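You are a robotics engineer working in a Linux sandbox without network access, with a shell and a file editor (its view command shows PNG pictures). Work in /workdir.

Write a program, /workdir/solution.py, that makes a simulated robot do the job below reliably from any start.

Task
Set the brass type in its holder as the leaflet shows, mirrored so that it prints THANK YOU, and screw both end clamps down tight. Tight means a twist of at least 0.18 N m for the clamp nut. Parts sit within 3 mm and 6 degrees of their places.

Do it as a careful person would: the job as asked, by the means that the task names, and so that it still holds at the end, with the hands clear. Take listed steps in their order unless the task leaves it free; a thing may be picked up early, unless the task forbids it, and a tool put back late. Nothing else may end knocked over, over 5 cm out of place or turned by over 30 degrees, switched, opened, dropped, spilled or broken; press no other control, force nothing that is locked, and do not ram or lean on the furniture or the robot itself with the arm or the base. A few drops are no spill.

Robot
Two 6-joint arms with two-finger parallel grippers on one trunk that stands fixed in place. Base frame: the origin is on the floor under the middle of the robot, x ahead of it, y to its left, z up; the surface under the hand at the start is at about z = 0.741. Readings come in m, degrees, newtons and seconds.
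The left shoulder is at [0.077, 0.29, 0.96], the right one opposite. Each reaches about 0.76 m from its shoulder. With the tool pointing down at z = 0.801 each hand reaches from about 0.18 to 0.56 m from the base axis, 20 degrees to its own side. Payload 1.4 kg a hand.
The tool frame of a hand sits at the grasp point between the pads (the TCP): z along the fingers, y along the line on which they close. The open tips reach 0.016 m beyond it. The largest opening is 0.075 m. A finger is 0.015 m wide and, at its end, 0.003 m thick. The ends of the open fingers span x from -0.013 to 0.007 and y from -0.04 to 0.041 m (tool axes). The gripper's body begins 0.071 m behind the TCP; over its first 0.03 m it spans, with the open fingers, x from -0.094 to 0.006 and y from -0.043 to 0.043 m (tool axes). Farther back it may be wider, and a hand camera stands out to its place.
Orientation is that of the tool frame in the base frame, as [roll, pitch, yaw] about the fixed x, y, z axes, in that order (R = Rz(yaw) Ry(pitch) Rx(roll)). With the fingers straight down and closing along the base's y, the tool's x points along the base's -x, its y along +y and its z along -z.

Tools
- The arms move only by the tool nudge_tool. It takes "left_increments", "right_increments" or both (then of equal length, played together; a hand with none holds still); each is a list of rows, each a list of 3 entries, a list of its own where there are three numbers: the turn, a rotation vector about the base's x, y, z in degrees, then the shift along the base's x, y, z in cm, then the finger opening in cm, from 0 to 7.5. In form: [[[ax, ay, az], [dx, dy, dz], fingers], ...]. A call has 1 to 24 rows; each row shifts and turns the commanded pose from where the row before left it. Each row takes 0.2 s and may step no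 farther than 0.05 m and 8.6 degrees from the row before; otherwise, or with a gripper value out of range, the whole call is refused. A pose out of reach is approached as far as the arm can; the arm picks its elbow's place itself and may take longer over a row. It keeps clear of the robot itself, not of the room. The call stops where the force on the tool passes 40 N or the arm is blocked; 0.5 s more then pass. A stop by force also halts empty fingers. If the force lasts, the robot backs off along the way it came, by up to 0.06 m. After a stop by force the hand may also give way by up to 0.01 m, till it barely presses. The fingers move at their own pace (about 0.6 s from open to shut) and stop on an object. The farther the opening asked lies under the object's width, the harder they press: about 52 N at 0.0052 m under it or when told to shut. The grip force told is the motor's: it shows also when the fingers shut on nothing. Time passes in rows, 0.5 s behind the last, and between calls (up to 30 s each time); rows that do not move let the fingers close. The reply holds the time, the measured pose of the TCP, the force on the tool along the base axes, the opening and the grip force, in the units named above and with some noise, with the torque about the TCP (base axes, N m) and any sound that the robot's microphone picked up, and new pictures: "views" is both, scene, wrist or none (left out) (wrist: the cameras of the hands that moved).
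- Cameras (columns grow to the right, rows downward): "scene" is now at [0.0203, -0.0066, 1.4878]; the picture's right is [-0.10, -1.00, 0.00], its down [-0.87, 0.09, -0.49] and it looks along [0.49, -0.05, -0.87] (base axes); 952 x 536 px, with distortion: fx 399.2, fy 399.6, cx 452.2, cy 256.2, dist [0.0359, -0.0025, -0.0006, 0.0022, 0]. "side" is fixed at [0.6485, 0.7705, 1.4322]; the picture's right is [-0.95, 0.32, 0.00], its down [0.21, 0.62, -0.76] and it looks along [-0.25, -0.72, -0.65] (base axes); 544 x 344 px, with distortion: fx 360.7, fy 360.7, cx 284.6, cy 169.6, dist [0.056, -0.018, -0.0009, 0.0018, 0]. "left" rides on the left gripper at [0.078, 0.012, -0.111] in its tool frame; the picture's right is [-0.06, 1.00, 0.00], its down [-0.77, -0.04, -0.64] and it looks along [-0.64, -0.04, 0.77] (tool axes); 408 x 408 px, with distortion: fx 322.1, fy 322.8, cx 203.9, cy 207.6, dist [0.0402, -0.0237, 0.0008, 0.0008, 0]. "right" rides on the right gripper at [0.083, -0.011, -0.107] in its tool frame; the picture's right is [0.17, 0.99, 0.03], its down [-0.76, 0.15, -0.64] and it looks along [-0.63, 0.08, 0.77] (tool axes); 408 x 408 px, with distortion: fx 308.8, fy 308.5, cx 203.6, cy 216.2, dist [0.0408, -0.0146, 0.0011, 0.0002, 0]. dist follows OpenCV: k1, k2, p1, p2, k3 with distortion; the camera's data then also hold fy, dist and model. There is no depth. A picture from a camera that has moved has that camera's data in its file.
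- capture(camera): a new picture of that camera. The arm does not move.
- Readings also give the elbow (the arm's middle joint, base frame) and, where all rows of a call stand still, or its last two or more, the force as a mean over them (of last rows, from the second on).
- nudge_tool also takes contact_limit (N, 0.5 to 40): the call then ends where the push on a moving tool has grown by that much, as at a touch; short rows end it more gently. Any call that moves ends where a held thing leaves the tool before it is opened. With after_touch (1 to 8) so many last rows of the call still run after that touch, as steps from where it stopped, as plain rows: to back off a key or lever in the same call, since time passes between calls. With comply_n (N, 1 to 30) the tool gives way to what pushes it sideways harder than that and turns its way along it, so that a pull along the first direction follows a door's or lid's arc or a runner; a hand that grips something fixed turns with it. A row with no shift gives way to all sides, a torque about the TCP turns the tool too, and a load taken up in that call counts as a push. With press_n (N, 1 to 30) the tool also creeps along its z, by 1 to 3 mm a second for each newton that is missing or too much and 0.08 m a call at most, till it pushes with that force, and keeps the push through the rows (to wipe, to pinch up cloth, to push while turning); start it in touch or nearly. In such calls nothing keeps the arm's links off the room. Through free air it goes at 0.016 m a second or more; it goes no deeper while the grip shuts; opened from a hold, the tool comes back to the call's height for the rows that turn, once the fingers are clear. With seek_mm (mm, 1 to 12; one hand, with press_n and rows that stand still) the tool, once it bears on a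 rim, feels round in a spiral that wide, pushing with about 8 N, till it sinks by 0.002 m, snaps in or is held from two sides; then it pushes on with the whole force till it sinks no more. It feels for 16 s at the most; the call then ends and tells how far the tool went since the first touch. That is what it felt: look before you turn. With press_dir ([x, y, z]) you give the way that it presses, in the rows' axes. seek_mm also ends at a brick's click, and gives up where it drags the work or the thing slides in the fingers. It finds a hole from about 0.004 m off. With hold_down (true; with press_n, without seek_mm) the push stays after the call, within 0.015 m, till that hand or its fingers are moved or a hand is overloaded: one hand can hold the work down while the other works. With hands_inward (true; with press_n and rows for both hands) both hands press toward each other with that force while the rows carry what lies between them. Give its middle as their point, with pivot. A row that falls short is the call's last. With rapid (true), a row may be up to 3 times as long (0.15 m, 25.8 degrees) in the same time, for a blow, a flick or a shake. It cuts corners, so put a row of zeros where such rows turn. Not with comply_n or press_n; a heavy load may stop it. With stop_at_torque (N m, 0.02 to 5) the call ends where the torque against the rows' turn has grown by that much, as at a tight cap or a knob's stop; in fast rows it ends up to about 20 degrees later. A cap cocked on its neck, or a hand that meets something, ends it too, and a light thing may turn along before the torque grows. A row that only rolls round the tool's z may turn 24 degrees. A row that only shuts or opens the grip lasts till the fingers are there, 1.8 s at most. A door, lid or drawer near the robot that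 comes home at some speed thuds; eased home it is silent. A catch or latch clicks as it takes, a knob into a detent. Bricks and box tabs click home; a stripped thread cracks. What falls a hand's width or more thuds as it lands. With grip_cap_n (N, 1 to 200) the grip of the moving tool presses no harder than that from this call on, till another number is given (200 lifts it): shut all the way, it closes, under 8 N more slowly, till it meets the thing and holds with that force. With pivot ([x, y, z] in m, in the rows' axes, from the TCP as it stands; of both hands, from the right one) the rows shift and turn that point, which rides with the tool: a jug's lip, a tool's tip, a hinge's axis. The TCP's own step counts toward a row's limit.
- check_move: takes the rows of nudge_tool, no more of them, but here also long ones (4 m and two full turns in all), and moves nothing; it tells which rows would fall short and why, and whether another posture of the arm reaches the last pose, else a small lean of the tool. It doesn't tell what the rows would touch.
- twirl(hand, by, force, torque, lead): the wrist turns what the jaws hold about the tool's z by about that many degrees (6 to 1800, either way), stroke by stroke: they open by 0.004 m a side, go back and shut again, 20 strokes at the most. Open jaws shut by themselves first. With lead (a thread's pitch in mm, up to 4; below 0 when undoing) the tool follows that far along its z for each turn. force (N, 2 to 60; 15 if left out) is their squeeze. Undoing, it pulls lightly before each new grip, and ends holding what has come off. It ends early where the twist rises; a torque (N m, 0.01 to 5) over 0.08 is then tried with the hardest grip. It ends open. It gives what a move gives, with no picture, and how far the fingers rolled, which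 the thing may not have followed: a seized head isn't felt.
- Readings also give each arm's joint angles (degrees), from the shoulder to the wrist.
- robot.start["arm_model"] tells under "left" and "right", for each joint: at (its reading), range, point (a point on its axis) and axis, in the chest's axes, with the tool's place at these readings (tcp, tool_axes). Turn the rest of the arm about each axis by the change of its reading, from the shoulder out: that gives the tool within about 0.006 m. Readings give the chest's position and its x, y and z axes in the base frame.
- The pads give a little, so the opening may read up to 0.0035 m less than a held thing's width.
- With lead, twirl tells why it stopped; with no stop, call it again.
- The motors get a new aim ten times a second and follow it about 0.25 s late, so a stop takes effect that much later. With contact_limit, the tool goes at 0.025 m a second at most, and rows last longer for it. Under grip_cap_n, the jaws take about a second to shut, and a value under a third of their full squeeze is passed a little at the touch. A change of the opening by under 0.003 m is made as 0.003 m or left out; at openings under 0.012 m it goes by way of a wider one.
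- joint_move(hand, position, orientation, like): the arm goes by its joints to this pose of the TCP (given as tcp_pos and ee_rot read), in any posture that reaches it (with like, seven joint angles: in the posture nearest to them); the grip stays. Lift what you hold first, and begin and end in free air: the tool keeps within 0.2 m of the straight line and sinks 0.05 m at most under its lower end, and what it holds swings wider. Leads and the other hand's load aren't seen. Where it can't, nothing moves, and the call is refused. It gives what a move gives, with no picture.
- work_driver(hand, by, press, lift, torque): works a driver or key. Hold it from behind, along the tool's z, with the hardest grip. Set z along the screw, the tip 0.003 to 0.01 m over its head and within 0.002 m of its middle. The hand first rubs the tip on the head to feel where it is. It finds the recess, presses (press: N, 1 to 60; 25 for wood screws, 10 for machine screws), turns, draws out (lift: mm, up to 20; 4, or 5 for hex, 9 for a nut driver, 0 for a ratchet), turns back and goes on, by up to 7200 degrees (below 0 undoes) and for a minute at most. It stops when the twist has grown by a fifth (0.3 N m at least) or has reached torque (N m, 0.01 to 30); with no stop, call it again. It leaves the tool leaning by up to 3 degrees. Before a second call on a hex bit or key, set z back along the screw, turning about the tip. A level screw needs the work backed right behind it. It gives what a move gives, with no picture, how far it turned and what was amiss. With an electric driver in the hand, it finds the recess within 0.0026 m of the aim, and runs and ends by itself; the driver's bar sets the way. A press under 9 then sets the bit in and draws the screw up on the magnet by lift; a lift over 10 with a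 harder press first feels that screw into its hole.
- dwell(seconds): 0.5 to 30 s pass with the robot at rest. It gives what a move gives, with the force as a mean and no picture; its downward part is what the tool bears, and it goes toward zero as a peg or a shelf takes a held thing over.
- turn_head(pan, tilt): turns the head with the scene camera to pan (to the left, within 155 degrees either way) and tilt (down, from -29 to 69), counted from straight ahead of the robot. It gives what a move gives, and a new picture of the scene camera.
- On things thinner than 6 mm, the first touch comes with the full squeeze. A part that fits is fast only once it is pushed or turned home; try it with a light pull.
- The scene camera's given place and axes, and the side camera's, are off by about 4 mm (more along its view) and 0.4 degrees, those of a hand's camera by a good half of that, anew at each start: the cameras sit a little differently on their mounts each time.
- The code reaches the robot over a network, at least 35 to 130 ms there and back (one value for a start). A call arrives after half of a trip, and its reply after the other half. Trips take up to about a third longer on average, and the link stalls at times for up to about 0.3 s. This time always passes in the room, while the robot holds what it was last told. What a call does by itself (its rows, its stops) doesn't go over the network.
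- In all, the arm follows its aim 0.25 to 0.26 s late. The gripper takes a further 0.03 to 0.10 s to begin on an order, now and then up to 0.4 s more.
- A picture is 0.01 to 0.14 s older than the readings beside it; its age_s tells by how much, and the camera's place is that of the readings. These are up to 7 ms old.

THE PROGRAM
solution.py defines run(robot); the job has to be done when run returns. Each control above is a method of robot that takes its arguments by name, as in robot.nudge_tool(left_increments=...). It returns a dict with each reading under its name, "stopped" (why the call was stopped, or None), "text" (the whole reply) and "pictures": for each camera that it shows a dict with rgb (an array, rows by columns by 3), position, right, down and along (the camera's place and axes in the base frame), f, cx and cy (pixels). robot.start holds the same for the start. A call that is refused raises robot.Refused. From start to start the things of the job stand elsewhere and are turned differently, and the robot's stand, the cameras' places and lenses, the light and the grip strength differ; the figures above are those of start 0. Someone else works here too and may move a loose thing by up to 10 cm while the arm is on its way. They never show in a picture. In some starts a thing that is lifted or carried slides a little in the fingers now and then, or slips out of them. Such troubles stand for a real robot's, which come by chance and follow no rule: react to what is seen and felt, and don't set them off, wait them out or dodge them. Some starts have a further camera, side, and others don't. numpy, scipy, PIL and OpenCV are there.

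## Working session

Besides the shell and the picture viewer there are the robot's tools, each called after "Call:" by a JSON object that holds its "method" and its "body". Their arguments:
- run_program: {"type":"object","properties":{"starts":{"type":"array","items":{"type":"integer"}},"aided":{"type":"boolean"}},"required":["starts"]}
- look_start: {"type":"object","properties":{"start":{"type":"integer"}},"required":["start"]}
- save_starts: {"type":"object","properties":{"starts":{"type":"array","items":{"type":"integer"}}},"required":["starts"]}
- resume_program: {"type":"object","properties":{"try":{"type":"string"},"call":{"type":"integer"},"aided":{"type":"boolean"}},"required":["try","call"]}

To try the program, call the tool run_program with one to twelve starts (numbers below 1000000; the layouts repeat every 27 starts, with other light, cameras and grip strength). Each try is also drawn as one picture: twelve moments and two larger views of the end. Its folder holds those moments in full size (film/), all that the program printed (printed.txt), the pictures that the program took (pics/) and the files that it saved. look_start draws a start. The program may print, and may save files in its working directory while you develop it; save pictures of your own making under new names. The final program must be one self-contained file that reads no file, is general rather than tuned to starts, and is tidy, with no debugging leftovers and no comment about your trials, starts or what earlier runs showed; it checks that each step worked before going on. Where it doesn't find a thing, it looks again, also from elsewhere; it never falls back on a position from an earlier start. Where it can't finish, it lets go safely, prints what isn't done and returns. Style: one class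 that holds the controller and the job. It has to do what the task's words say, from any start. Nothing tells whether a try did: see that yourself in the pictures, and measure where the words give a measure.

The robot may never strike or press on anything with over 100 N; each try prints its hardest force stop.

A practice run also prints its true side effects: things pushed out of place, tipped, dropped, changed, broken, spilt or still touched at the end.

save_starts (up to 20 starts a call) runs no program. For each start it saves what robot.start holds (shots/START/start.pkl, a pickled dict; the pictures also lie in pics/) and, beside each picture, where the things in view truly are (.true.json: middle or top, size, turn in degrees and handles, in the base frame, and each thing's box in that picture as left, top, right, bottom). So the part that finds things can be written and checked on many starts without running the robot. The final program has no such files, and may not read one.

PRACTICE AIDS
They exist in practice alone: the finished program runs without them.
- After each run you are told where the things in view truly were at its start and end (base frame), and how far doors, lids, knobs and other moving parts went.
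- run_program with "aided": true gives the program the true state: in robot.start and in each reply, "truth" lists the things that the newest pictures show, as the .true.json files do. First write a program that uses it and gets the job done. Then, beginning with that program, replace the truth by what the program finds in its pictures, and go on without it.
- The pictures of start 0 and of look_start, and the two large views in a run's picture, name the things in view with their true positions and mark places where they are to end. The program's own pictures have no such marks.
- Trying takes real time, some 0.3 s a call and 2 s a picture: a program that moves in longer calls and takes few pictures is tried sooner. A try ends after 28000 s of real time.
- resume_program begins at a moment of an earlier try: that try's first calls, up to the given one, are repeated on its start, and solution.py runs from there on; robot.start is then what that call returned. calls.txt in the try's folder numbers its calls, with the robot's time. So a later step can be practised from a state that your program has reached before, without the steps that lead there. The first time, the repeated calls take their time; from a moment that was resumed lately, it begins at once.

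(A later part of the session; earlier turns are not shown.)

Call:
{"method": "run_program", "body": {"starts": [1236,1237,1238,1239,1240,1241,1242,1243,1244,1245,1246,1247]}}

```text
start 1236: the program ran to its end; ended at 1716 s after 1127 calls; force stops 0; side effects: none; picture: runs/064_start1236/film.png
truly, at the start (base frame, m): letter t type middle [0.413, -0.019, 0.753], turned 171.0 degrees; letter h type middle [0.594, -0.08, 0.753], turned -137.0 degrees; letter a type middle [0.62, 0.002, 0.753], turned 68.0 degrees; letter n type middle [0.555, 0.081, 0.753], turned -11.0 degrees; letter k type middle [0.364, 0.13, 0.753], turned -44.0 degrees; heart type middle [0.414, 0.021, 0.753], turned -14.0 degrees; letter y type middle [0.596, 0.316, 0.753], turned -64.0 degrees; letter o type middle [0.354, 0.304, 0.753], turned -117.0 degrees; letter u type middle [0.338, -0.151, 0.753], turned 162.0 degrees; end clamp middle [0.439, -0.355, 0.747], turned 115.0 degrees; end clamp middle [0.441, -0.246, 0.747], turned -144.0 degrees; clamp nut middle [0.491, 0.406, 0.747], turned -136.0 degrees; clamp nut middle [0.619, -0.136, 0.747], turned 90.0 degrees
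truly, at the end (base frame, m): letter t type middle [0.483, -0.03, 0.765], turned -90.0 degrees; letter h type middle [0.483, -0.013, 0.765], turned -90.0 degrees; letter a type middle [0.483, 0.005, 0.765], turned -90.0 degrees; letter n type middle [0.483, 0.024, 0.765], turned -90.0 degrees; letter k type middle [0.483, 0.042, 0.765], turned -91.0 degrees; heart type middle [0.483, 0.062, 0.765], turned -90.0 degrees; letter y type middle [0.483, 0.081, 0.765], turned -90.0 degrees; letter o type middle [0.483, 0.1, 0.765], turned 90.0 degrees; letter u type middle [0.483, 0.118, 0.765], turned -90.0 degrees; end clamp middle [0.484, 0.152, 0.759], turned 90.0 degrees; end clamp middle [0.483, -0.063, 0.759], turned -90.0 degrees; clamp nut middle [0.483, 0.164, 0.77], turned 135.0 degrees; clamp nut middle [0.483, -0.075, 0.77], turned 14.0 degrees
Setback: the H is not where it was
The type is set and both clamps are tight.

start 1237: the program ran to its end; ended at 1623 s after 1057 calls; force stops 0; side effects: none; picture: runs/064_start1237/film.png
truly, at the start (base frame, m): letter t type middle [0.64, 0.273, 0.756], turned -136.0 degrees; letter h type middle [0.399, 0.115, 0.756], turned 108.0 degrees; letter a type middle [0.354, 0.075, 0.756], turned -39.0 degrees; letter n type middle [0.561, 0.213, 0.756], turned -141.0 degrees; letter k type middle [0.362, 0.241, 0.756], turned -130.0 degrees; heart type middle [0.456, -0.198, 0.756], turned 138.0 degrees; letter y type middle [0.317, -0.015, 0.756], turned 149.0 degrees; letter o type middle [0.383, -0.032, 0.756], turned 31.0 degrees; letter u type middle [0.405, 0.055, 0.756], turned -50.0 degrees; end clamp middle [0.322, -0.252, 0.75], turned -154.0 degrees; end clamp middle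 [0.488, -0.325, 0.75], turned 150.0 degrees; clamp nut middle [0.558, 0.001, 0.75], turned -68.0 degrees; clamp nut middle [0.356, 0.372, 0.75], turned 143.0 degrees
truly, at the end (base frame, m): letter t type middle [0.475, -0.001, 0.768], turned -94.0 degrees; letter h type middle [0.477, 0.016, 0.768], turned 86.0 degrees; letter a type middle [0.478, 0.034, 0.768], turned -95.0 degrees; letter n type middle [0.48, 0.052, 0.768], turned 86.0 degrees; letter k type middle [0.481, 0.069, 0.768], turned -94.0 degrees; heart type middle [0.482, 0.088, 0.768], turned -94.0 degrees; letter y type middle [0.484, 0.108, 0.768], turned -94.0 degrees; letter o type middle [0.485, 0.127, 0.768], turned -94.0 degrees; letter u type middle [0.486, 0.145, 0.768], turned -94.0 degrees; end clamp middle [0.474, -0.035, 0.762], turned -94.0 degrees; end clamp middle [0.49, 0.179, 0.762], turned 86.0 degrees; clamp nut middle [0.472, -0.047, 0.773], turned -162.0 degrees; clamp nut middle [0.49, 0.191, 0.773], turned 56.0 degrees
The type is set and both clamps are tight.

start 1238: the program ran to its end; ended at 2297 s after 1461 calls; force stops 0; side effects: none; picture: runs/064_start1238/film.png
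truly, at the start (base frame, m): letter t type middle [0.375, 0.173, 0.742], turned 96.0 degrees; letter h type middle [0.548, -0.246, 0.742], turned -71.0 degrees; letter a type middle [0.577, 0.301, 0.742], turned -83.0 degrees; letter n type middle [0.551, 0.078, 0.742], turned 105.0 degrees; letter k type middle [0.371, 0.1, 0.742], turned 180.0 degrees; heart type middle [0.58, -0.174, 0.742], turned 165.0 degrees; letter y type middle [0.62, 0.081, 0.742], turned -7.0 degrees; letter o type middle [0.641, -0.249, 0.742], turned -142.0 degrees; letter u type middle [0.614, 0.165, 0.742], turned -112.0 degrees; end clamp middle [0.619, -0.324, 0.736], turned -119.0 degrees; end clamp middle [0.454, 0.33, 0.736], turned -12.0 degrees; clamp nut middle [0.39, 0.006, 0.736], turned 145.0 degrees; clamp nut middle [0.375, -0.18, 0.736], turned -27.0 degrees
truly, at the end (base frame, m): letter t type middle [0.478, -0.024, 0.754], turned -87.0 degrees; letter h type middle [0.477, -0.007, 0.754], turned 93.0 degrees; letter a type middle [0.476, 0.011, 0.754], turned -88.0 degrees; letter n type middle [0.475, 0.029, 0.754], turned 92.0 degrees; letter k type middle [0.475, 0.046, 0.754], turned -88.0 degrees; heart type middle [0.474, 0.065, 0.754], turned -88.0 degrees; letter y type middle [0.473, 0.086, 0.754], turned -87.0 degrees; letter o type middle [0.472, 0.104, 0.754], turned -87.0 degrees; letter u type middle [0.471, 0.122, 0.754], turned -87.0 degrees; end clamp middle [0.47, 0.157, 0.748], turned 93.0 degrees; end clamp middle [0.479, -0.057, 0.748], turned -88.0 degrees; clamp nut middle [0.469, 0.169, 0.759], turned 63.0 degrees; clamp nut middle [0.48, -0.07, 0.759], turned 160.0 degrees
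Setback: stopped in row 8 (left hand): the held thing left the tool; the commanded pose is now the measured one
Setback: stopped in row 7 (right hand): the held thing left the tool; the commanded pose is now the measured one
The type is set and both clamps are tight.

start 1239: the program ran to its end; ended at 1592 s after 1043 calls; force stops 0; side effects: none; picture: runs/064_start1239/film.png
truly, at the start (base frame, m): letter t type middle [0.311, -0.17, 0.752], turned 137.0 degrees; letter h type middle [0.378, 0.131, 0.752], turned 152.0 degrees; letter a type middle [0.577, -0.178, 0.752], turned 161.0 degrees; letter n type middle [0.549, -0.027, 0.752], turned 54.0 degrees; letter k type middle [0.396, -0.055, 0.752], turned -154.0 degrees; heart type middle [0.554, 0.115, 0.752], turned -172.0 degrees; letter y type middle [0.559, 0.188, 0.752], turned -57.0 degrees; letter o type middle [0.615, 0.069, 0.752], turned 130.0 degrees; letter u type middle [0.337, -0.018, 0.752], turned -1.0 degrees; end clamp middle [0.435, -0.194, 0.745], turned 117.0 degrees; end clamp middle [0.501, -0.351, 0.745], turned 18.0 degrees; clamp nut middle [0.453, 0.27, 0.746], turned 10.0 degrees; clamp nut middle [0.539, 0.056, 0.746], turned 70.0 degrees; proof card middle [0.757, -0.214, 0.847], turned -102.0 degrees
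truly, at the end (base frame, m): letter t type middle [0.457, -0.013, 0.764], turned -97.0 degrees; letter h type middle [0.459, 0.003, 0.764], turned 83.0 degrees; letter a type middle [0.461, 0.021, 0.764], turned -97.0 degrees; letter n type middle [0.463, 0.039, 0.764], turned 83.0 degrees; letter k type middle [0.465, 0.057, 0.764], turned -96.0 degrees; heart type middle [0.467, 0.076, 0.764], turned -96.0 degrees; letter y type middle [0.47, 0.097, 0.764], turned -96.0 degrees; letter o type middle [0.472, 0.116, 0.764], turned 84.0 degrees; letter u type middle [0.474, 0.134, 0.764], turned -96.0 degrees; end clamp middle [0.453, -0.046, 0.757], turned -97.0 degrees; end clamp middle [0.477, 0.168, 0.757], turned 84.0 degrees; clamp nut middle [0.479, 0.18, 0.769], turned -83.0 degrees; clamp nut middle [0.452, -0.058, 0.769], turned -67.0 degrees; glitter jar middle [0.622, -0.556, 0.768], turned -119.0 degrees
Setback: the holder was not found
Setback: the holder was not found
Setback: the holder was not found
The type is set and both clamps are tight.

start 1240: the program ran to its end; ended at 1739 s after 1221 calls; force stops 0; side effects: none; picture: runs/064_start1240/film.png
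truly, at the start (base frame, m): letter t type middle [0.512, 0.254, 0.759], turned -85.0 degrees; letter h type middle [0.49, -0.128, 0.759], turned 68.0 degrees; letter a type middle [0.481, -0.244, 0.759], turned 58.0 degrees; letter n type middle [0.575, -0.234, 0.759], turned -92.0 degrees; letter k type middle [0.365, -0.247, 0.759], turned -95.0 degrees; heart type middle [0.546, 0.163, 0.759], turned 169.0 degrees; letter y type middle [0.465, 0.291, 0.759], turned 25.0 degrees; letter o type middle [0.328, 0.154, 0.759], turned 94.0 degrees; letter u type middle [0.57, 0.091, 0.759], turned 20.0 degrees; end clamp middle [0.573, -0.014, 0.753], turned 144.0 degrees; end clamp middle [0.509, 0.452, 0.753], turned 74.0 degrees; clamp nut middle [0.355, -0.083, 0.753], turned -116.0 degrees; clamp nut middle [0.559, -0.145, 0.753], turned 102.0 degrees; leaflet middle [0.728, 0.36, 0.88], turned -94.0 degrees
truly, at the end (base frame, m): letter t type middle [0.462, 0.015, 0.771], turned -85.0 degrees; letter h type middle [0.46, 0.031, 0.771], turned 95.0 degrees; letter a type middle [0.458, 0.049, 0.771], turned -85.0 degrees; letter n type middle [0.456, 0.067, 0.771], turned -85.0 degrees; letter k type middle [0.455, 0.084, 0.771], turned -85.0 degrees; heart type middle [0.453, 0.104, 0.771], turned -85.0 degrees; letter y type middle [0.451, 0.125, 0.771], turned -85.0 degrees; letter o type middle [0.449, 0.143, 0.771], turned 95.0 degrees; letter u type middle [0.447, 0.161, 0.771], turned -85.0 degrees; end clamp middle [0.444, 0.195, 0.765], turned 95.0 degrees; end clamp middle [0.465, -0.018, 0.765], turned -85.0 degrees; clamp nut middle [0.466, -0.031, 0.776], turned 53.0 degrees; clamp nut middle [0.443, 0.207, 0.776], turned 20.0 degrees
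The type is set and both clamps are tight.

start 1241: the program ran to its end; ended at 1676 s after 1116 calls; force stops 0; side effects: none; picture: runs/064_start1241/film.png
truly, at the start (base frame, m): letter t type middle [0.611, -0.201, 0.743], turned 106.0 degrees; letter h type middle [0.538, 0.051, 0.743], turned -54.0 degrees; letter a type middle [0.409, -0.451, 0.743], turned 117.0 degrees; letter n type middle [0.527, -0.011, 0.743], turned 146.0 degrees; letter k type middle [0.58, -0.386, 0.743], turned 112.0 degrees; heart type middle [0.482, 0.204, 0.743], turned -160.0 degrees; letter y type middle [0.587, -0.115, 0.743], turned 5.0 degrees; letter o type middle [0.535, 0.129, 0.743], turned -131.0 degrees; letter u type middle [0.588, 0.036, 0.743], turned -172.0 degrees; end clamp middle [0.324, -0.305, 0.737], turned -44.0 degrees; end clamp middle [0.539, -0.317, 0.737], turned 10.0 degrees; clamp nut middle [0.366, 0.145, 0.737], turned 89.0 degrees; clamp nut middle [0.529, -0.275, 0.737], turned -91.0 degrees
truly, at the end (base frame, m): letter t type middle [0.457, -0.067, 0.755], turned -87.0 degrees; letter h type middle [0.455, -0.051, 0.755], turned -86.0 degrees; letter a type middle [0.454, -0.033, 0.755], turned -86.0 degrees; letter n type middle [0.453, -0.015, 0.755], turned 94.0 degrees; letter k type middle [0.452, 0.002, 0.755], turned -87.0 degrees; heart type middle [0.451, 0.021, 0.755], turned -87.0 degrees; letter y type middle [0.45, 0.041, 0.755], turned -86.0 degrees; letter o type middle [0.448, 0.059, 0.755], turned 94.0 degrees; letter u type middle [0.447, 0.077, 0.755], turned -86.0 degrees; end clamp middle [0.458, -0.1, 0.749], turned -87.0 degrees; end clamp middle [0.445, 0.113, 0.749], turned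 94.0 degrees; clamp nut middle [0.444, 0.126, 0.76], turned -6.0 degrees; clamp nut middle [0.46, -0.113, 0.76], turned 90.0 degrees
The type is set and both clamps are tight.

start 1242: the program ran to its end; ended at 1946 s after 1198 calls; force stops 0; side effects: none; picture: runs/064_start1242/film.png
truly, at the start (base frame, m): letter t type middle [0.441, 0.245, 0.752], turned -104.0 degrees; letter h type middle [0.341, -0.052, 0.752], turned 72.0 degrees; letter a type middle [0.357, 0.162, 0.752], turned 87.0 degrees; letter n type middle [0.454, -0.304, 0.752], turned 43.0 degrees; letter k type middle [0.259, -0.16, 0.752], turned 57.0 degrees; heart type middle [0.606, 0.135, 0.752], turned -130.0 degrees; letter y type middle [0.614, -0.141, 0.752], turned -157.0 degrees; letter o type middle [0.536, -0.016, 0.752], turned -7.0 degrees; letter u type middle [0.465, 0.355, 0.752], turned -119.0 degrees; end clamp middle [0.339, -0.099, 0.746], turned -20.0 degrees; end clamp middle [0.309, 0.184, 0.746], turned -151.0 degrees; clamp nut middle [0.578, -0.199, 0.747], turned 157.0 degrees; clamp nut middle [0.337, 0.075, 0.747], turned -122.0 degrees
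truly, at the end (base frame, m): letter t type middle [0.442, -0.059, 0.764], turned -91.0 degrees; letter h type middle [0.442, -0.043, 0.764], turned 89.0 degrees; letter a type middle [0.442, -0.025, 0.764], turned -91.0 degrees; letter n type middle [0.443, -0.007, 0.764], turned 89.0 degrees; letter k type middle [0.443, 0.011, 0.764], turned -91.0 degrees; heart type middle [0.443, 0.03, 0.764], turned -90.0 degrees; letter y type middle [0.443, 0.049, 0.764], turned -90.0 degrees; letter o type middle [0.443, 0.068, 0.764], turned 90.0 degrees; letter u type middle [0.444, 0.086, 0.764], turned -90.0 degrees; end clamp middle [0.444, 0.122, 0.758], turned 89.0 degrees; end clamp middle [0.442, -0.093, 0.758], turned -91.0 degrees; clamp nut middle [0.444, 0.134, 0.77], turned -133.0 degrees; clamp nut middle [0.442, -0.105, 0.77], turned 16.0 degrees; glitter jar middle [0.651, -0.606, 0.769], turned -133.0 degrees
Setback: the nut is not where it was
Setback: stopped in row 9 (right hand): the held thing left the tool; the commanded pose is now the measured one
The type is set and both clamps are tight.

start 1243: the program ran to its end; ended at 1941 s after 1259 calls; force stops 0; side effects: none; picture: runs/064_start1243/film.png
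truly, at the start (base frame, m): letter t type middle [0.521, -0.174, 0.75], turned -25.0 degrees; letter h type middle [0.403, -0.1, 0.75], turned 166.0 degrees; letter a type middle [0.511, 0.405, 0.75], turned -177.0 degrees; letter n type middle [0.54, 0.335, 0.75], turned -124.0 degrees; letter k type middle [0.386, 0.085, 0.75], turned 124.0 degrees; heart type middle [0.581, -0.155, 0.75], turned -24.0 degrees; letter y type middle [0.585, 0.132, 0.75], turned 126.0 degrees; letter o type middle [0.654, 0.224, 0.75], turned -45.0 degrees; letter u type middle [0.568, 0.171, 0.75], turned -171.0 degrees; end clamp middle [0.429, 0.037, 0.744], turned -71.0 degrees; end clamp middle [0.573, 0.469, 0.744], turned 119.0 degrees; clamp nut middle [0.441, -0.132, 0.745], turned -153.0 degrees; clamp nut middle [0.54, -0.254, 0.745], turned 118.0 degrees
truly, at the end (base frame, m): letter t type middle [0.484, 0.012, 0.762], turned -96.0 degrees; letter h type middle [0.486, 0.028, 0.762], turned -96.0 degrees; letter a type middle [0.488, 0.046, 0.762], turned -96.0 degrees; letter n type middle [0.49, 0.064, 0.762], turned 84.0 degrees; letter k type middle [0.492, 0.08, 0.762], turned -96.0 degrees; heart type middle [0.494, 0.1, 0.762], turned -96.0 degrees; letter y type middle [0.497, 0.121, 0.762], turned -97.0 degrees; letter o type middle [0.499, 0.139, 0.762], turned -97.0 degrees; letter u type middle [0.501, 0.157, 0.762], turned -97.0 degrees; end clamp middle [0.504, 0.192, 0.756], turned 84.0 degrees; end clamp middle [0.481, -0.021, 0.756], turned -96.0 degrees; clamp nut middle [0.479, -0.034, 0.768], turned 21.0 degrees; clamp nut middle [0.506, 0.203, 0.768], turned 24.0 degrees; glitter jar middle [0.657, -0.541, 0.767], turned -122.0 degrees
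Setback: the A is not where it was
The type is set and both clamps are tight.

start 1244: the program ran to its end; ended at 1643 s after 1096 calls; force stops 0; side effects: none; picture: runs/064_start1244/film.png
truly, at the start (base frame, m): letter t type middle [0.328, -0.044, 0.753], turned 154.0 degrees; letter h type middle [0.581, 0.067, 0.753], turned 82.0 degrees; letter a type middle [0.425, -0.025, 0.753], turned -116.0 degrees; letter n type middle [0.61, -0.333, 0.753], turned -32.0 degrees; letter k type middle [0.437, -0.252, 0.753], turned -79.0 degrees; heart type middle [0.556, -0.146, 0.753], turned 53.0 degrees; letter y type middle [0.403, 0.05, 0.753], turned -108.0 degrees; letter o type middle [0.335, 0.004, 0.753], turned 135.0 degrees; letter u type middle [0.625, -0.171, 0.753], turned 36.0 degrees; end clamp middle [0.348, -0.296, 0.747], turned 103.0 degrees; end clamp middle [0.505, 0.29, 0.747], turned 108.0 degrees; clamp nut middle [0.607, -0.396, 0.747], turned 67.0 degrees; clamp nut middle [0.529, -0.283, 0.747], turned -168.0 degrees
truly, at the end (base frame, m): letter t type middle [0.482, -0.114, 0.765], turned -90.0 degrees; letter h type middle [0.482, -0.098, 0.765], turned 90.0 degrees; letter a type middle [0.482, -0.08, 0.765], turned -91.0 degrees; letter n type middle [0.482, -0.062, 0.765], turned 89.0 degrees; letter k type middle [0.483, -0.044, 0.765], turned -90.0 degrees; heart type middle [0.483, -0.025, 0.765], turned -90.0 degrees; letter y type middle [0.483, -0.005, 0.765], turned -91.0 degrees; letter o type middle [0.483, 0.014, 0.765], turned -91.0 degrees; letter u type middle [0.483, 0.032, 0.765], turned -90.0 degrees; end clamp middle [0.481, -0.148, 0.759], turned -90.0 degrees; end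 clamp middle [0.484, 0.067, 0.759], turned 90.0 degrees; clamp nut middle [0.483, 0.08, 0.77], turned -25.0 degrees; clamp nut middle [0.482, -0.16, 0.77], turned -17.0 degrees
The type is set and both clamps are tight.

start 1245: the program ran to its end; ended at 1610 s after 1061 calls; force stops 0; side effects: none; picture: runs/064_start1245/film.png
truly, at the start (base frame, m): letter t type middle [0.398, 0.42, 0.747], turned -90.0 degrees; letter h type middle [0.353, 0.064, 0.747], turned -177.0 degrees; letter a type middle [0.316, -0.056, 0.747], turned 141.0 degrees; letter n type middle [0.62, -0.204, 0.747], turned 106.0 degrees; letter k type middle [0.65, 0.042, 0.747], turned 93.0 degrees; heart type middle [0.286, 0.28, 0.747], turned -47.0 degrees; letter y type middle [0.538, 0.287, 0.747], turned -102.0 degrees; letter o type middle [0.545, 0.153, 0.747], turned 60.0 degrees; letter u type middle [0.363, 0.165, 0.747], turned 152.0 degrees; end clamp middle [0.538, 0.206, 0.741], turned -167.0 degrees; end clamp middle [0.402, -0.234, 0.741], turned 18.0 degrees; clamp nut middle [0.494, -0.155, 0.741], turned 92.0 degrees; clamp nut middle [0.393, 0.002, 0.741], turned 112.0 degrees
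truly, at the end (base frame, m): letter t type middle [0.454, 0.018, 0.759], turned -83.0 degrees; letter h type middle [0.452, 0.034, 0.759], turned -83.0 degrees; letter a type middle [0.45, 0.052, 0.759], turned -83.0 degrees; letter n type middle [0.448, 0.073, 0.759], turned -83.0 degrees; letter k type middle [0.445, 0.09, 0.759], turned -83.0 degrees; heart type middle [0.443, 0.109, 0.759], turned -83.0 degrees; letter y type middle [0.441, 0.128, 0.759], turned -83.0 degrees; letter o type middle [0.439, 0.147, 0.759], turned -83.0 degrees; letter u type middle [0.437, 0.165, 0.759], turned -83.0 degrees; end clamp middle [0.433, 0.199, 0.753], turned 97.0 degrees; end clamp middle [0.458, -0.015, 0.753], turned -83.0 degrees; clamp nut middle [0.432, 0.211, 0.764], turned -5.0 degrees; clamp nut middle [0.459, -0.027, 0.764], turned -93.0 degrees; leaflet middle [0.706, 0.398, 0.868], turned -91.0 degrees
The type is set and both clamps are tight.

start 1246: the program ran to its end; ended at 1768 s after 1112 calls; force stops 0; side effects: none; picture: runs/064_start1246/film.png
truly, at the start (base frame, m): letter t type middle [0.573, -0.262, 0.743], turned 55.0 degrees; letter h type middle [0.533, 0.041, 0.743], turned -97.0 degrees; letter a type middle [0.358, 0.126, 0.743], turned 51.0 degrees; letter n type middle [0.544, -0.02, 0.743], turned -127.0 degrees; letter k type middle [0.519, 0.24, 0.743], turned 109.0 degrees; heart type middle [0.642, -0.007, 0.743], turned 74.0 degrees; letter y type middle [0.57, 0.208, 0.743], turned 79.0 degrees; letter o type middle [0.35, -0.167, 0.743], turned -3.0 degrees; letter u type middle [0.582, -0.187, 0.743], turned -108.0 degrees; end clamp middle [0.439, -0.182, 0.737], turned -122.0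 degrees; end clamp middle [0.581, 0.098, 0.737], turned 165.0 degrees; clamp nut middle [0.622, -0.135, 0.737], turned -177.0 degrees; clamp nut middle [0.538, -0.162, 0.737], turned -79.0 degrees
truly, at the end (base frame, m): letter t type middle [0.49, -0.017, 0.755], turned -88.0 degrees; letter h type middle [0.489, -0.001, 0.755], turned -88.0 degrees; letter a type middle [0.488, 0.017, 0.755], turned -88.0 degrees; letter n type middle [0.487, 0.035, 0.755], turned -88.0 degrees; letter k type middle [0.486, 0.055, 0.755], turned -87.0 degrees; heart type middle [0.485, 0.074, 0.755], turned -87.0 degrees; letter y type middle [0.484, 0.094, 0.755], turned -87.0 degrees; letter o type middle [0.484, 0.112, 0.755], turned -87.0 degrees; letter u type middle [0.483, 0.131, 0.755], turned -87.0 degrees; end clamp middle [0.492, -0.051, 0.749], turned -88.0 degrees; end clamp middle [0.481, 0.165, 0.749], turned 93.0 degrees; clamp nut middle [0.48, 0.177, 0.76], turned 93.0 degrees; clamp nut middle [0.492, -0.062, 0.76], turned 137.0 degrees
The type is set and both clamps are tight.

start 1247: the program ran to its end; ended at 1642 s after 1099 calls; force stops 0; side effects: none; picture: runs/064_start1247/film.png
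truly, at the start (base frame, m): letter t type middle [0.428, 0.29, 0.755], turned -108.0 degrees; letter h type middle [0.579, 0.085, 0.755], turned -30.0 degrees; letter a type middle [0.618, 0.33, 0.755], turned 156.0 degrees; letter n type middle [0.536, 0.253, 0.755], turned -135.0 degrees; letter k type middle [0.599, -0.009, 0.755], turned -172.0 degrees; heart type middle [0.538, 0.118, 0.755], turned -149.0 degrees; letter y type middle [0.365, -0.189, 0.755], turned 24.0 degrees; letter o type middle [0.554, 0.186, 0.755], turned -176.0 degrees; letter u type middle [0.333, 0.074, 0.755], turned 95.0 degrees; end clamp middle [0.481, -0.163, 0.749], turned -145.0 degrees; end clamp middle [0.388, 0.182, 0.749], turned 175.0 degrees; clamp nut middle [0.556, -0.273, 0.75], turned 131.0 degrees; clamp nut middle [0.602, -0.128, 0.75], turned 23.0 degrees
truly, at the end (base frame, m): letter t type middle [0.477, 0.034, 0.767], turned -92.0 degrees; letter h type middle [0.477, 0.051, 0.767], turned -92.0 degrees; letter a type middle [0.478, 0.069, 0.767], turned -92.0 degrees; letter n type middle [0.478, 0.087, 0.767], turned -92.0 degrees; letter k type middle [0.48, 0.104, 0.767], turned -92.0 degrees; heart type middle [0.48, 0.123, 0.767], turned -92.0 degrees; letter y type middle [0.481, 0.145, 0.767], turned -92.0 degrees; letter o type middle [0.482, 0.164, 0.767], turned -92.0 degrees; letter u type middle [0.482, 0.182, 0.767], turned -92.0 degrees; end clamp middle [0.475, 0.001, 0.761], turned -92.0 degrees; end clamp middle [0.483, 0.216, 0.761], turned 88.0 degrees; clamp nut middle [0.475, -0.011, 0.773], turned -39.0 degrees; clamp nut middle [0.484, 0.228, 0.773], turned -72.0 degrees
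The type is set and both clamps are tight.
```

View /workdir/runs/064_start1245/film.png

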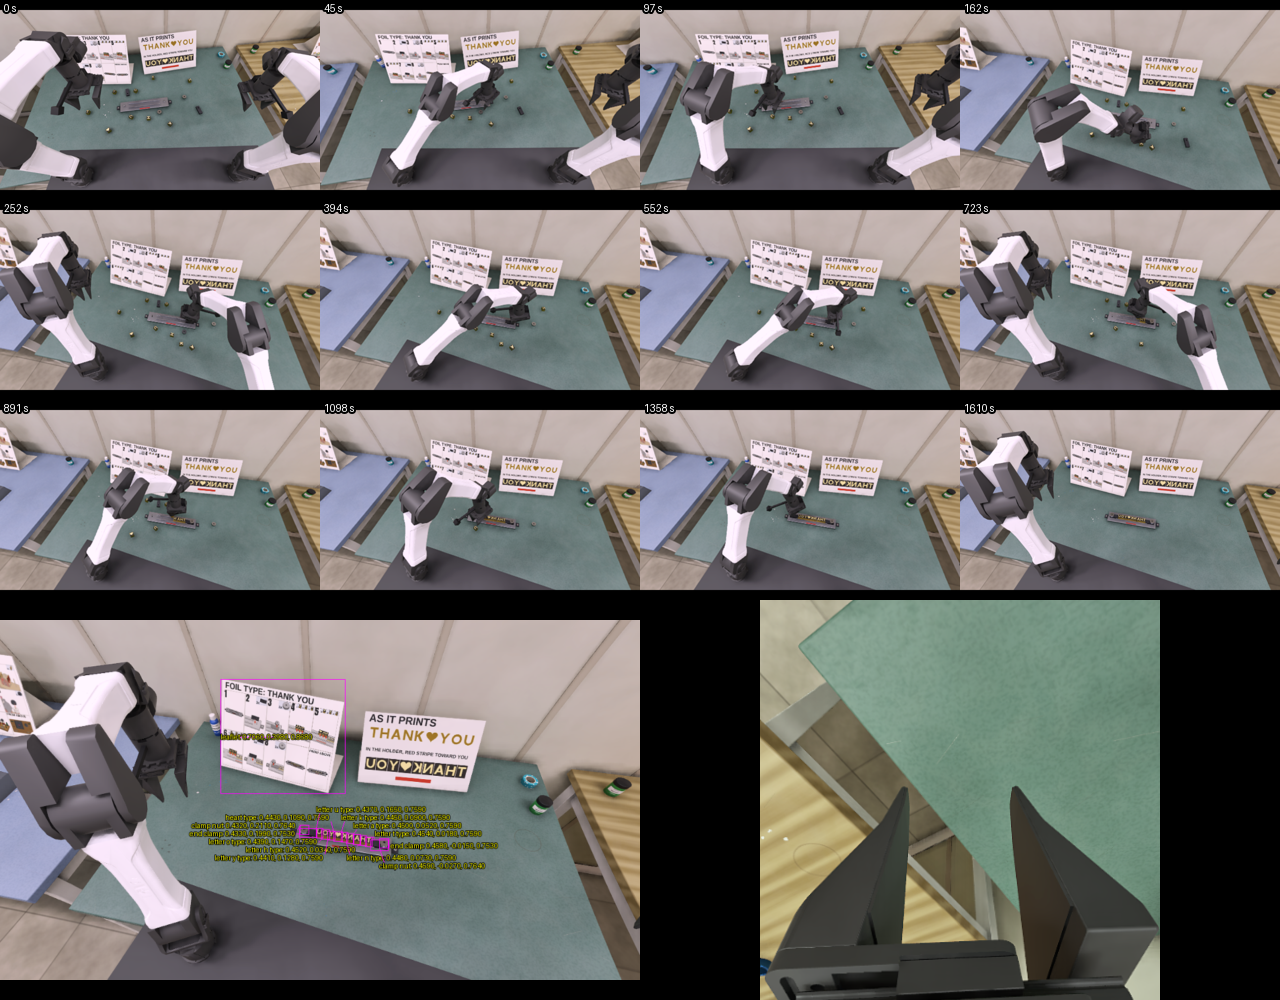

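```bash
cd /workdir && ls dev | head -150 && ls runs/064_start1245 && cat runs/064_start1239/printed.txt
```

```text
build.py
check.py
core.py
cp.py
crop.py
drift.py
e1.py
e10.py
e11.py
e2.py
e3.py
e4.py
e5.py
e6.py
e7.py
e8.py
e9.py
ed.py
exp_arm.py
exp_head.py
finger.pkl
fit_finger.py
fit_holder.py
ikfit.py
ikfit2.py
ikfit3.py
lib.py
lint.py
logger.py
m2.py
m3.py
m4.py
m5.py
m6.py
m7.py
m_data.py
m_fit.py
mdata.pkl
meas.pkl
meas2.pkl
mk_o.py
mont.py
notes.py
o.pkl
o_r.pkl
plot.py
q.py
sag.pkl
show.py
sits.py
slips.py
sol_043.py
sol_051.py
sol_056.py
sol_059.py
sol_064.py
starts.pkl
t_armfit.py
t_armfit2.py
t_armfit3.py
t_dbg.py
t_dims.py
t_face.py
t_far.py
t_far2.py
t_force.py
t_hand.py
t_hold.py
t_hold2.py
t_hold3.py
t_hold4.py
t_ik.py
t_lag.py
t_lag2.py
t_low.py
t_meas.py
t_new.py
t_nut.py
t_o.py
t_o2.py
t_parts.py
t_plan.py
t_play.py
t_plot.py
t_prof.py
t_rec.py
t_refit.py
t_replay.py
t_res.py
t_rim.py
t_rim2.py
t_sag.py
t_scene.py
t_side.py
t_start.py
t_tmp.py
t_tmp2.py
t_tmp3.py
t_top.py
t_up.py
t_up2.py
t_var.py
x_card.py
x_first.py
x_flip.py
x_gather.py
x_nut.py
x_one.py
x_rest.py
x_review.py
x_roll.py
x_side.py
x_stud.py
x_stud2.py
calls.txt
film
film.png
pics
printed.txt
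solution.py
Setback: the holder was not found
Setback: the holder was not found
Setback: the holder was not found
The type is set and both clamps are tight.
```

```bash
cd /workdir && cat > dev/seats_final.py <<'E'
import numpy as np
nom=np.array([73.75,57.05,39.0,20.65,3.15,-16.05,-35.8,-54.5,-72.95])
D={
1236:([(483,-30),(483,-13),(483,5),(483,24),(483,42),(483,62),(483,81),(483,100),(483,118)],[(483,-63),(484,152)],[(483,-75),(483,164)]),
1237:([(475,-1),(477,16),(478,34),(480,52),(481,69),(482,88),(484,108),(485,127),(486,145)],[(474,-35),(490,179)],[(472,-47),(490,191)]),
1238:([(478,-24),(477,-7),(476,11),(475,29),(475,46),(474,65),(473,86),(472,104),(471,122)],[(479,-57),(470,157)],[(480,-70),(469,169)]),
1239:([(457,-13),(459,3),(461,21),(463,39),(465,57),(467,76),(470,97),(472,116),(474,134)],[(453,-46),(477,168)],[(452,-58),(479,180)]),
1240:([(462,15),(460,31),(458,49),(456,67),(455,84),(453,104),(451,125),(449,143),(447,161)],[(465,-18),(444,195)],[(466,-31),(443,207)]),
1241:([(457,-67),(455,-51),(454,-33),(453,-15),(452,2),(451,21),(450,41),(448,59),(447,77)],[(458,-100),(445,113)],[(460,-113),(444,126)]),
1242:([(442,-59),(442,-43),(442,-25),(443,-7),(443,11),(443,30),(443,49),(443,68),(444,86)],[(442,-93),(444,122)],[(442,-105),(444,134)]),
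1243:([(484,12),(486,28),(488,46),(490,64),(492,80),(494,100),(497,121),(499,139),(501,157)],[(481,-21),(504,192)],[(479,-34),(506,203)]),
1244:([(482,-114),(482,-98),(482,-80),(482,-62),(483,-44),(483,-25),(483,-5),(483,14),(483,32)],[(481,-148),(484,67)],[(482,-160),(483,80)]),
1245:([(454,18),(452,34),(450,52),(448,73),(445,90),(443,109),(441,128),(439,147),(437,165)],[(458,-15),(433,199)],[(459,-27),(432,211)]),
1246:([(490,-17),(489,-1),(488,17),(487,35),(486,55),(485,74),(484,94),(484,112),(483,131)],[(492,-51),(481,165)],[(492,-62),(480,177)]),
1247:([(477,34),(477,51),(478,69),(478,87),(480,104),(480,123),(481,145),(482,164),(482,182)],[(475,1),(483,216)],[(475,-11),(484,228)]),
}
for s,(t,c,n) in D.items():
    t=np.array(t,float);n=np.array(n,float);c=np.array(c,float)
    m=n.mean(0);u=(n[0]-n[1]);L=np.linalg.norm(u);u/=L;v=np.array([-u[1],u[0]])
    e=(t-m)@u-nom
    print(s,round(L,1),np.round(e,1),'max',round(abs(e).max(),1),'across',round(abs((t-m)@v).max(),1),'clamps',np.round((c-m)@u,1))
E
python3 dev/seats_final.py; grep -n "the holder was not found" -B40 -A10 solution.py | head -150; head -60 runs/064_start1239/calls.txt; ls runs/064_start1239/pics | head -40
```

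```text
1236 239.0 [ 0.8  0.5  0.5 -0.1 -0.6 -1.4 -0.7 -1.  -0.5] max 1.4 across 0.0 clamps [ 107.5 -107.5]
1237 238.7 [-0.5 -0.9 -0.9 -0.6 -0.2  0.  -0.3 -0.6 -0.2] max 0.9 across 0.5 clamps [ 107.2 -107.4]
1238 239.3 [-0.2 -0.5 -0.5 -0.1  0.4  0.5 -0.7 -0.1  0.4] max 0.7 across 0.4 clamps [ 106.6 -107.6]
1239 239.5 [ 0.7  1.3  1.3  1.5  0.9  1.  -0.5 -0.9 -0.5] max 1.5 across 0.4 clamps [ 107.7 -107.6]
1240 239.1 [-0.4  0.2  0.2  0.4  0.9 -0.  -1.4 -0.8 -0.4] max 1.4 across 0.5 clamps [ 106.5 -107.5]
1241 239.5 [-0.1  0.5  0.5  0.9  1.3  1.5  1.2  1.9  2.3] max 2.3 across 0.8 clamps [ 106.7 -106.7]
1242 239.0 [-0.2  0.5  0.5  0.8  0.3  0.6  1.3  1.   1.4] max 1.4 across 0.7 clamps [ 107.5 -107.5]
1243 238.5 [-0.8 -0.2 -0.2  0.   1.4  0.5 -1.  -0.4 -0. ] max 1.4 across 0.3 clamps [ 106.1 -108.1]
1244 240.0 [0.3 1.  1.  1.4 0.8 1.  0.8 0.5 0.9] max 1.4 across 0.5 clamps [ 108. -107.]
1245 239.5 [ 0.7  1.3  1.3 -1.5 -1.2 -1.1 -0.5 -0.9 -0.5] max 1.5 across 0.7 clamps [ 107.7 -107.7]
1246 239.3 [ 0.9  1.5  1.5  1.9 -0.7 -0.5 -0.8 -0.  -0.6] max 1.9 across 0.7 clamps [ 108.7 -107.6]
1247 239.2 [ 0.8  0.5  0.5  0.9  1.3  1.5 -0.7 -1.1 -0.6] max 1.5 across 0.7 clamps [ 107.6 -107.6]
1468-
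1469-    def identify(self, part):
1470-        """Finds out what a thing is; it has toppled if it is a blank block from every side."""
1471-        kinds = [kind_of(part.name)] if part.name else self.missing()
1472-        names = {*STOCK, *(name for name in ROLLED if kind_of(name) in kinds)}
1473-        known = any(self.recognise(view, part, names) and part.name not in TOPPLED for view in self.views(part))
1474-        if part.name in STOCK and not known:
1475-            part.name = None
1476-
1477-    def chart(self, view):
1478-        """A map from a picture of the head, with the cells that the holder, the known parts and big things cover."""
1479-        bench, earlier = (bench_map(each, each.camera(self.belief.mean), self.bench() + PLATE_THICKNESS)
1480-                          for each in (view, self.first_view))
1481-        eye = view.camera(self.belief.mean)[:3, 3]
1482-        bodies = [apply(self.holder(), corners((-length, length), (-width, width), (-PLATE_THICKNESS, top)))
1483-                  for _, _, length, width, _, top in PLANS["holder"][:2]]
1484-        holder = np.max([silhouette(bench, eye, body) for body in bodies], 0)
1485-        bench.holder, bench.parts = cv2.dilate(holder, disc(3 * MM)) > 0, 0 * holder
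1486-        for part in self.lying():
1487-            cells = silhouette(bench, eye, apply(self.place_of(part), SHAPES[part.name or "nut"].box))
1488-            if bench.odd[cells > 0].mean() < 0.15:
1489-                self.forget(part)
1490-            else:
1491-                bench.parts |= cells
1492-        bench.new = changes(bench, earlier) * (view.direction == self.first_view.direction)
1493-        bench.big, tall = tall_things(bench, holder | bench.parts)
1494-        if self.room is None:
1495-            self.room = MAP_STEP * cv2.distanceTransform(1 - tall * (bench.points[..., 0] > 0.56), cv2.DIST_L2, 5)
1496-        return bench
1497-
1498-    def find_holder(self):
1499-        for direction in HEAD_DIRECTIONS:
1500-            view = self.look_with_head(direction)
1501-            guess = guess_holder(bench_map(view, view.pose, self.bench() + PLATE_THICKNESS))
1502-            if guess is not None:
1503-                self.relocate(self.holder_slots, guess, 8 * MM, 3 * DEG)
1504-                if self.see_holder(view):
1505-                    self.first_view = view
1506-                    self.chart(view)
1507-                    return
1508:        raise Setback("the holder was not found")
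1509-
1510-    def calibrate(self, arm):
1511-        """Learns where the arm truly is by looking at the holder from several sides."""
1512-        self.use(arm)
1513-        self.look(arm)
1514-        seen = 0
1515-        for along, height, heading in CALIBRATION_VIEWS:
1516-            bearing, reach = polar_of(arm.chain, self.holder() @ pose(-arm.side * along * EX))[:2]
1517-            lean = np.interp(reach, (0.42, 0.52), (0, 22 * DEG))
1518-            polar = (bearing, min(reach, 0.5), self.bench() + height, arm.side * heading * DEG, lean)
1 1.6 s joint_move
2 3.0 s joint_move
3 4.1 s turn_head
4 5.5 s turn_head
5 7.0 s turn_head
6 8.4 s turn_head
7 9.6 s turn_head
8 11.0 s turn_head
9 12.6 s turn_head
10 13.9 s turn_head
11 15.2 s turn_head
12 16.5 s turn_head
13 18.1 s turn_head
14 19.4 s turn_head
15 20.7 s turn_head
16 22.0 s turn_head
17 23.6 s turn_head
18 24.9 s turn_head
19 25.2 s capture
20 29.2 s nudge_tool
21 29.3 s capture
22 32.4 s nudge_tool
23 32.4 s capture
24 37.2 s nudge_tool
25 37.3 s capture
26 41.9 s nudge_tool
27 42.7 s joint_move
28 42.8 s capture
29 47.2 s nudge_tool
30 47.3 s capture
31 50.5 s nudge_tool
32 50.6 s capture
33 55.4 s nudge_tool
34 55.5 s capture
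35 60.5 s nudge_tool
36 61.3 s joint_move
37 62.5 s turn_head
38 67.5 s nudge_tool
39 67.6 s capture
40 72.4 s nudge_tool
41 73.6 s nudge_tool
42 73.6 s capture
43 79.6 s nudge_tool
44 80.8 s nudge_tool
45 80.8 s capture
46 85.4 s nudge_tool
47 85.5 s capture
48 90.2 s nudge_tool
49 90.2 s capture
50 94.9 s nudge_tool
51 94.9 s capture
52 100.2 s nudge_tool
53 100.3 s capture
54 104.7 s nudge_tool
55 104.8 s capture
56 108.6 s nudge_tool
57 108.7 s capture
58 113.2 s nudge_tool
59 114.0 s joint_move
60 118.4 s nudge_tool
000_left.json
000_left.png
000_right.json
000_right.png
000_scene.json
000_scene.png
000_side.json
000_side.png
003_scene.json
003_scene.png
004_scene.json
004_scene.png
005_scene.json
005_scene.png
006_scene.json
006_scene.png
007_scene.json
007_scene.png
008_scene.json
008_scene.png
009_scene.json
009_scene.png
010_scene.json
010_scene.png
011_scene.json
011_scene.png
012_scene.json
012_scene.png
013_scene.json
013_scene.png
014_scene.json
014_scene.png
015_scene.json
015_scene.png
016_scene.json
016_scene.png
017_scene.json
017_scene.png
018_scene.json
018_scene.png
```

View /workdir/runs/064_start1239/pics/003_scene.png

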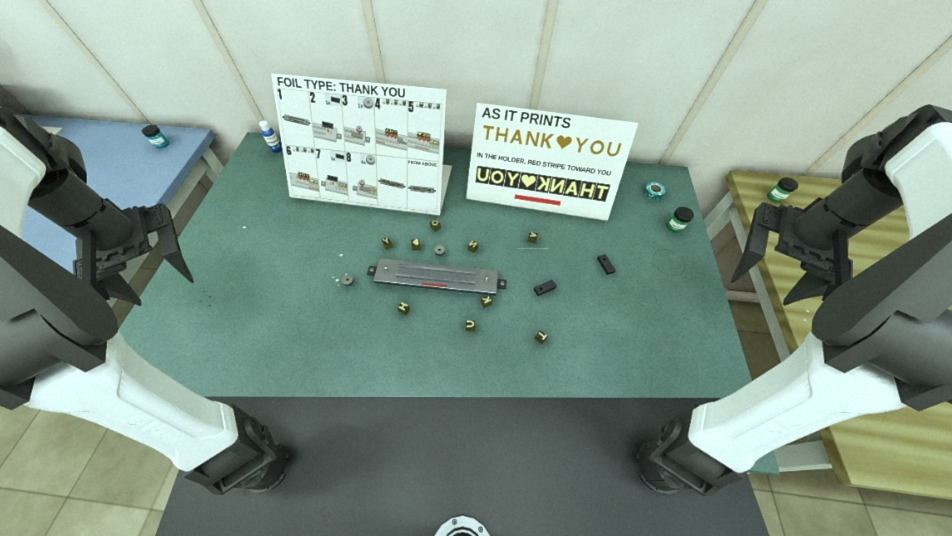

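```bash
cd /workdir && grep -n "def guess_holder" -A48 solution.py; grep -n "def see_holder" -A45 solution.py; grep -n "def bench_map" -A32 solution.py; grep -n "HEAD_DIRECTIONS" solution.py; grep -n "find_holder" solution.py
```

```text
722:def guess_holder(bench):
723-    """The pose of a plate that lies on the bench behind a red stripe, or None."""
724-    red = (greenness(bench.image) < -0.5) & (bench.image[..., 0] > 1.6 * bench.image[..., 2])
725-    count, labels = cv2.connectedComponents(red.astype(np.uint8))
726-    inside = corners(np.linspace(-1, 1, 24) * (PLATE_END - 6 * MM), np.array([-1, 0, 1]) * (PLATE_SIDE - 7 * MM), (0,))
727-    outside = corners(np.linspace(-1, 1, 24) * PLATE_END, np.array([-1, 1]) * (PLATE_SIDE + 16 * MM), (0,))
728-    best, found = 0.55, None
729-    for stripe in (bench.points[labels == label] for label in range(1, count)):
730-        if not 30 < len(stripe) < 250:
731-            continue
732-        along = np.linalg.eigh(np.cov(stripe[:, :2].T))[1][:, 1]
733-        for yaw in np.arctan2(along[1], along[0]) + np.r_[-3:4, 177:184] * DEG:
734-            guess = upright(stripe.mean(0), yaw) @ pose((PLATE_SIDE + STRIPE_INSIDE) / 2 * EY)
735-            score = np.subtract(*(bench.odd[map_cells(apply(guess, part))].mean() for part in (inside, outside)))
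736-            if score > best:
737-                best, found = score, guess
738-    return found
739-
740-
741-def fit_holder(view, guess, spread, blockers):
742-    """Fits the holder's edges; from a rough guess, first its plate alone."""
743-    if np.trace(spread[:3, :3]) > (4 * MM) ** 2:
744-        for _ in range(2):
745-            rough = fit_shape(view, PLATE, guess, spread + SLACK, blockers)
746-            guess = rough.pose
747-        spread = np.linalg.inv(np.linalg.inv(spread + SLACK) + blunted(rough, 1.5 * MM, 1.5 * DEG))
748-    return fit_shape(view, HOLDER, guess, 2 * spread + SLACK, blockers)
749-
750-
751-def tall_things(bench, covered):
752-    """The cells that big things cover, such as the leaflet and the proof card, beyond the bench's near side."""
753-    clear = cv2.morphologyEx((bench.odd < 0.5).astype(np.uint8) | covered, cv2.MORPH_OPEN, disc(4 * MM))
754-    _, labels, sizes, _ = cv2.connectedComponentsWithStats(clear)
755-    other = (labels != 1 + sizes[1:, cv2.CC_STAT_AREA].argmax()).astype(np.uint8)
756-    big = cv2.dilate(cv2.morphologyEx(other, cv2.MORPH_OPEN, disc(26 * MM)), disc(12 * MM)) & other
757-    smooth = cv2.morphologyEx(big, cv2.MORPH_OPEN, np.ones_like(disc(16 * MM)))
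758-    return big, smooth & (np.cumsum(1 - other, axis=1) > 20)
759-
760-
761-def changes(bench, earlier):
762-    """The cells of the holder and of the once bare bench where something lies that an earlier map does not show."""
763-    now, then = (np.log(cv2.GaussianBlur(each.image, None, 1).clip(0) + 8) for each in (bench, earlier))
764-    changed = np.ptp(now - then, axis=2) + 0.3 * np.abs(now - then).mean(2) > 0.25
765-    return cv2.dilate(changed.astype(np.uint8), disc(2 * MM)) * bench.odd * ((earlier.odd < 0.5) | bench.holder)
766-
767-
768-def loose_things(bench, evidence):
769-    """Places where something unknown of a part's size shows; next to the big things, only what is new counts."""
770-    covered = cv2.dilate(bench.parts, disc(3 * MM)) | cv2.dilate(bench.big, disc(3 * MM)) & (bench.new < 0.5)
1343:    def see_holder(self, view):
1344-        """Ties the camera to the holder; if that shows clearly where it was not expected, the arm has given way."""
1345-        predict, slots = self.sight(view, self.holder_slots, self.holder)
1346-        (guess, spread), screens = foresee(self.belief, predict, slots), self.screens(view)
1347-        if in_sight(view, apply(guess, HOLDER.edges[:, :3]), screens).sum() < 40:
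1348-            return False
1349-        fit = fit_holder(view, guess, spread, screens)
1350-        sighting = (predict, slots, fit.pose, blunted(fit, 0.15 * MM, 0.15 * DEG))
1351-        if fit.share > 0.6 and assimilate(self.belief, *sighting):
1352-            return True
1353-        if fit.share < 0.8 or view.arm is None:
1354-            return False
1355-        doubt_unknowns(self.belief, view.slots[PLAY], 4 * PLAY_SIZE)
1356-        doubt_unknowns(self.belief, view.slots[STRETCH], ARM_SIGMA[STRETCH])
1357-        return assimilate(self.belief, *sighting)
1358-
1359-    def accept(self, view, part, fit):
1360-        predict, slots = self.sight(view, part.slots, lambda mean: self.place_of(part, mean))
1361-        turn = np.array([2, 2, 1e4 if part.name in ROUND else 0.5]) * DEG
1362-        information = blunted(fit, 0.2 * MM, turn, 0.008)
1363-        return fit.share > 0.6 and assimilate(self.belief, predict, slots, fit.pose, information)
1364-
1365-    def track(self, view, part):
1366-        """Refines the place of a part that should be just where it was."""
1367-        guess, spread = foresee(self.belief, *self.sight(view, part.slots, lambda mean: self.place_of(part, mean)))
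1368-        screens = self.screens(view, part)
1369-        screens += [(inverse(view.camera(self.belief.mean)) @ self.holder(), planes) for planes in HOLDER.solids[1:]]
1370-        fit = fit_shape(view, SHAPES[part.name], guess, spread + ROUGH / 4, screens)
1371-        return self.accept(view, part, fit)
1372-
1373-    def search(self, view, part):
1374-        """Looks for a part all round its place, and lays what is amiss to the part rather than to the arm."""
1375-        camera, place, offsets = view.camera(self.belief.mean), self.place_of(part), (-8 * MM, 0, 8 * MM)
1376-        fit = max((fit_shape(view, SHAPES[part.name], inverse(camera) @ shifted(place, shift), ROUGH)
1377-                   for shift in corners(offsets, offsets, (0,))), key=lambda fit: fit.share)
1378-        if fit.share < 0.72:
1379-            return False
1380-        self.relocate(part.slots, place, 12 * MM, 5 * DEG, 4 * MM)
1381-        return self.accept(view, part, fit)
1382-
1383-    def spot(self, arm, part):
1384-        """Looks at a part that the hand is about to touch; a stretched arm is less sure of where it is."""
1385-        view = self.look(arm)
1386-        if part.name == STRAY:
1387-            self.see_holder(view)
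1388-            return True
692:def bench_map(view, camera, height):
693-    """The picture laid on a level plane, with how unlike the bench each cell looks (0 to 1)."""
694-    plane = pose(MAP_MIDDLE + height * EZ)
695-    image, valid, grid = flatten(view, inverse(camera) @ plane, MAP_HALF, MAP_STEP)
696-    tint = greenness(image)
697-    usual = np.median(tint[valid & (tint > 0.5 * np.percentile(tint[valid], 85))])
698-    return Record(image=image, points=apply(plane, grid), odd=np.where(valid, np.clip(1.7 - 2 * tint / usual, 0, 1), 1))
699-
700-
701-def map_cells(points):
702-    """The rows and columns of a bench map under the points."""
703-    cells = np.round((points[..., :2] - MAP_MIDDLE[:2] + MAP_HALF) / MAP_STEP).astype(int)
704-    cells = np.clip(cells, 0, np.round(2 * np.array(MAP_HALF) / MAP_STEP).astype(int))
705-    return cells[..., 1], cells[..., 0]
706-
707-
708-def disc(radius):
709-    size = 2 * round(radius / MAP_STEP) + 1
710-    return cv2.getStructuringElement(cv2.MORPH_ELLIPSE, (size, size))
711-
712-
713-def silhouette(bench, eye, points):
714-    """The cells of the map that the convex hull of the points covers, seen from the eye."""
715-    level = bench.points[0, 0, 2]
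716-    rows, columns = map_cells(eye + (points - eye) * (eye[2] - level) / (eye[2] - points[:, 2:]))
717-    cover = np.zeros(bench.odd.shape, np.uint8)
718-    cv2.fillConvexPoly(cover, cv2.convexHull(np.c_[columns, rows].astype(np.int32)), 1)
719-    return cover
720-
721-
722-def guess_holder(bench):
723-    """The pose of a plate that lies on the bench behind a red stripe, or None."""
724-    red = (greenness(bench.image) < -0.5) & (bench.image[..., 0] > 1.6 * bench.image[..., 2])
1006:HEAD_DIRECTIONS = ((0, 58), (18, 52), (-18, 52), (0, 68))
1499:        for direction in HEAD_DIRECTIONS:
1534:        for radius, direction in itertools.product((0.47, 0.8), HEAD_DIRECTIONS):
1498:    def find_holder(self):
2113:            self.find_holder()
```

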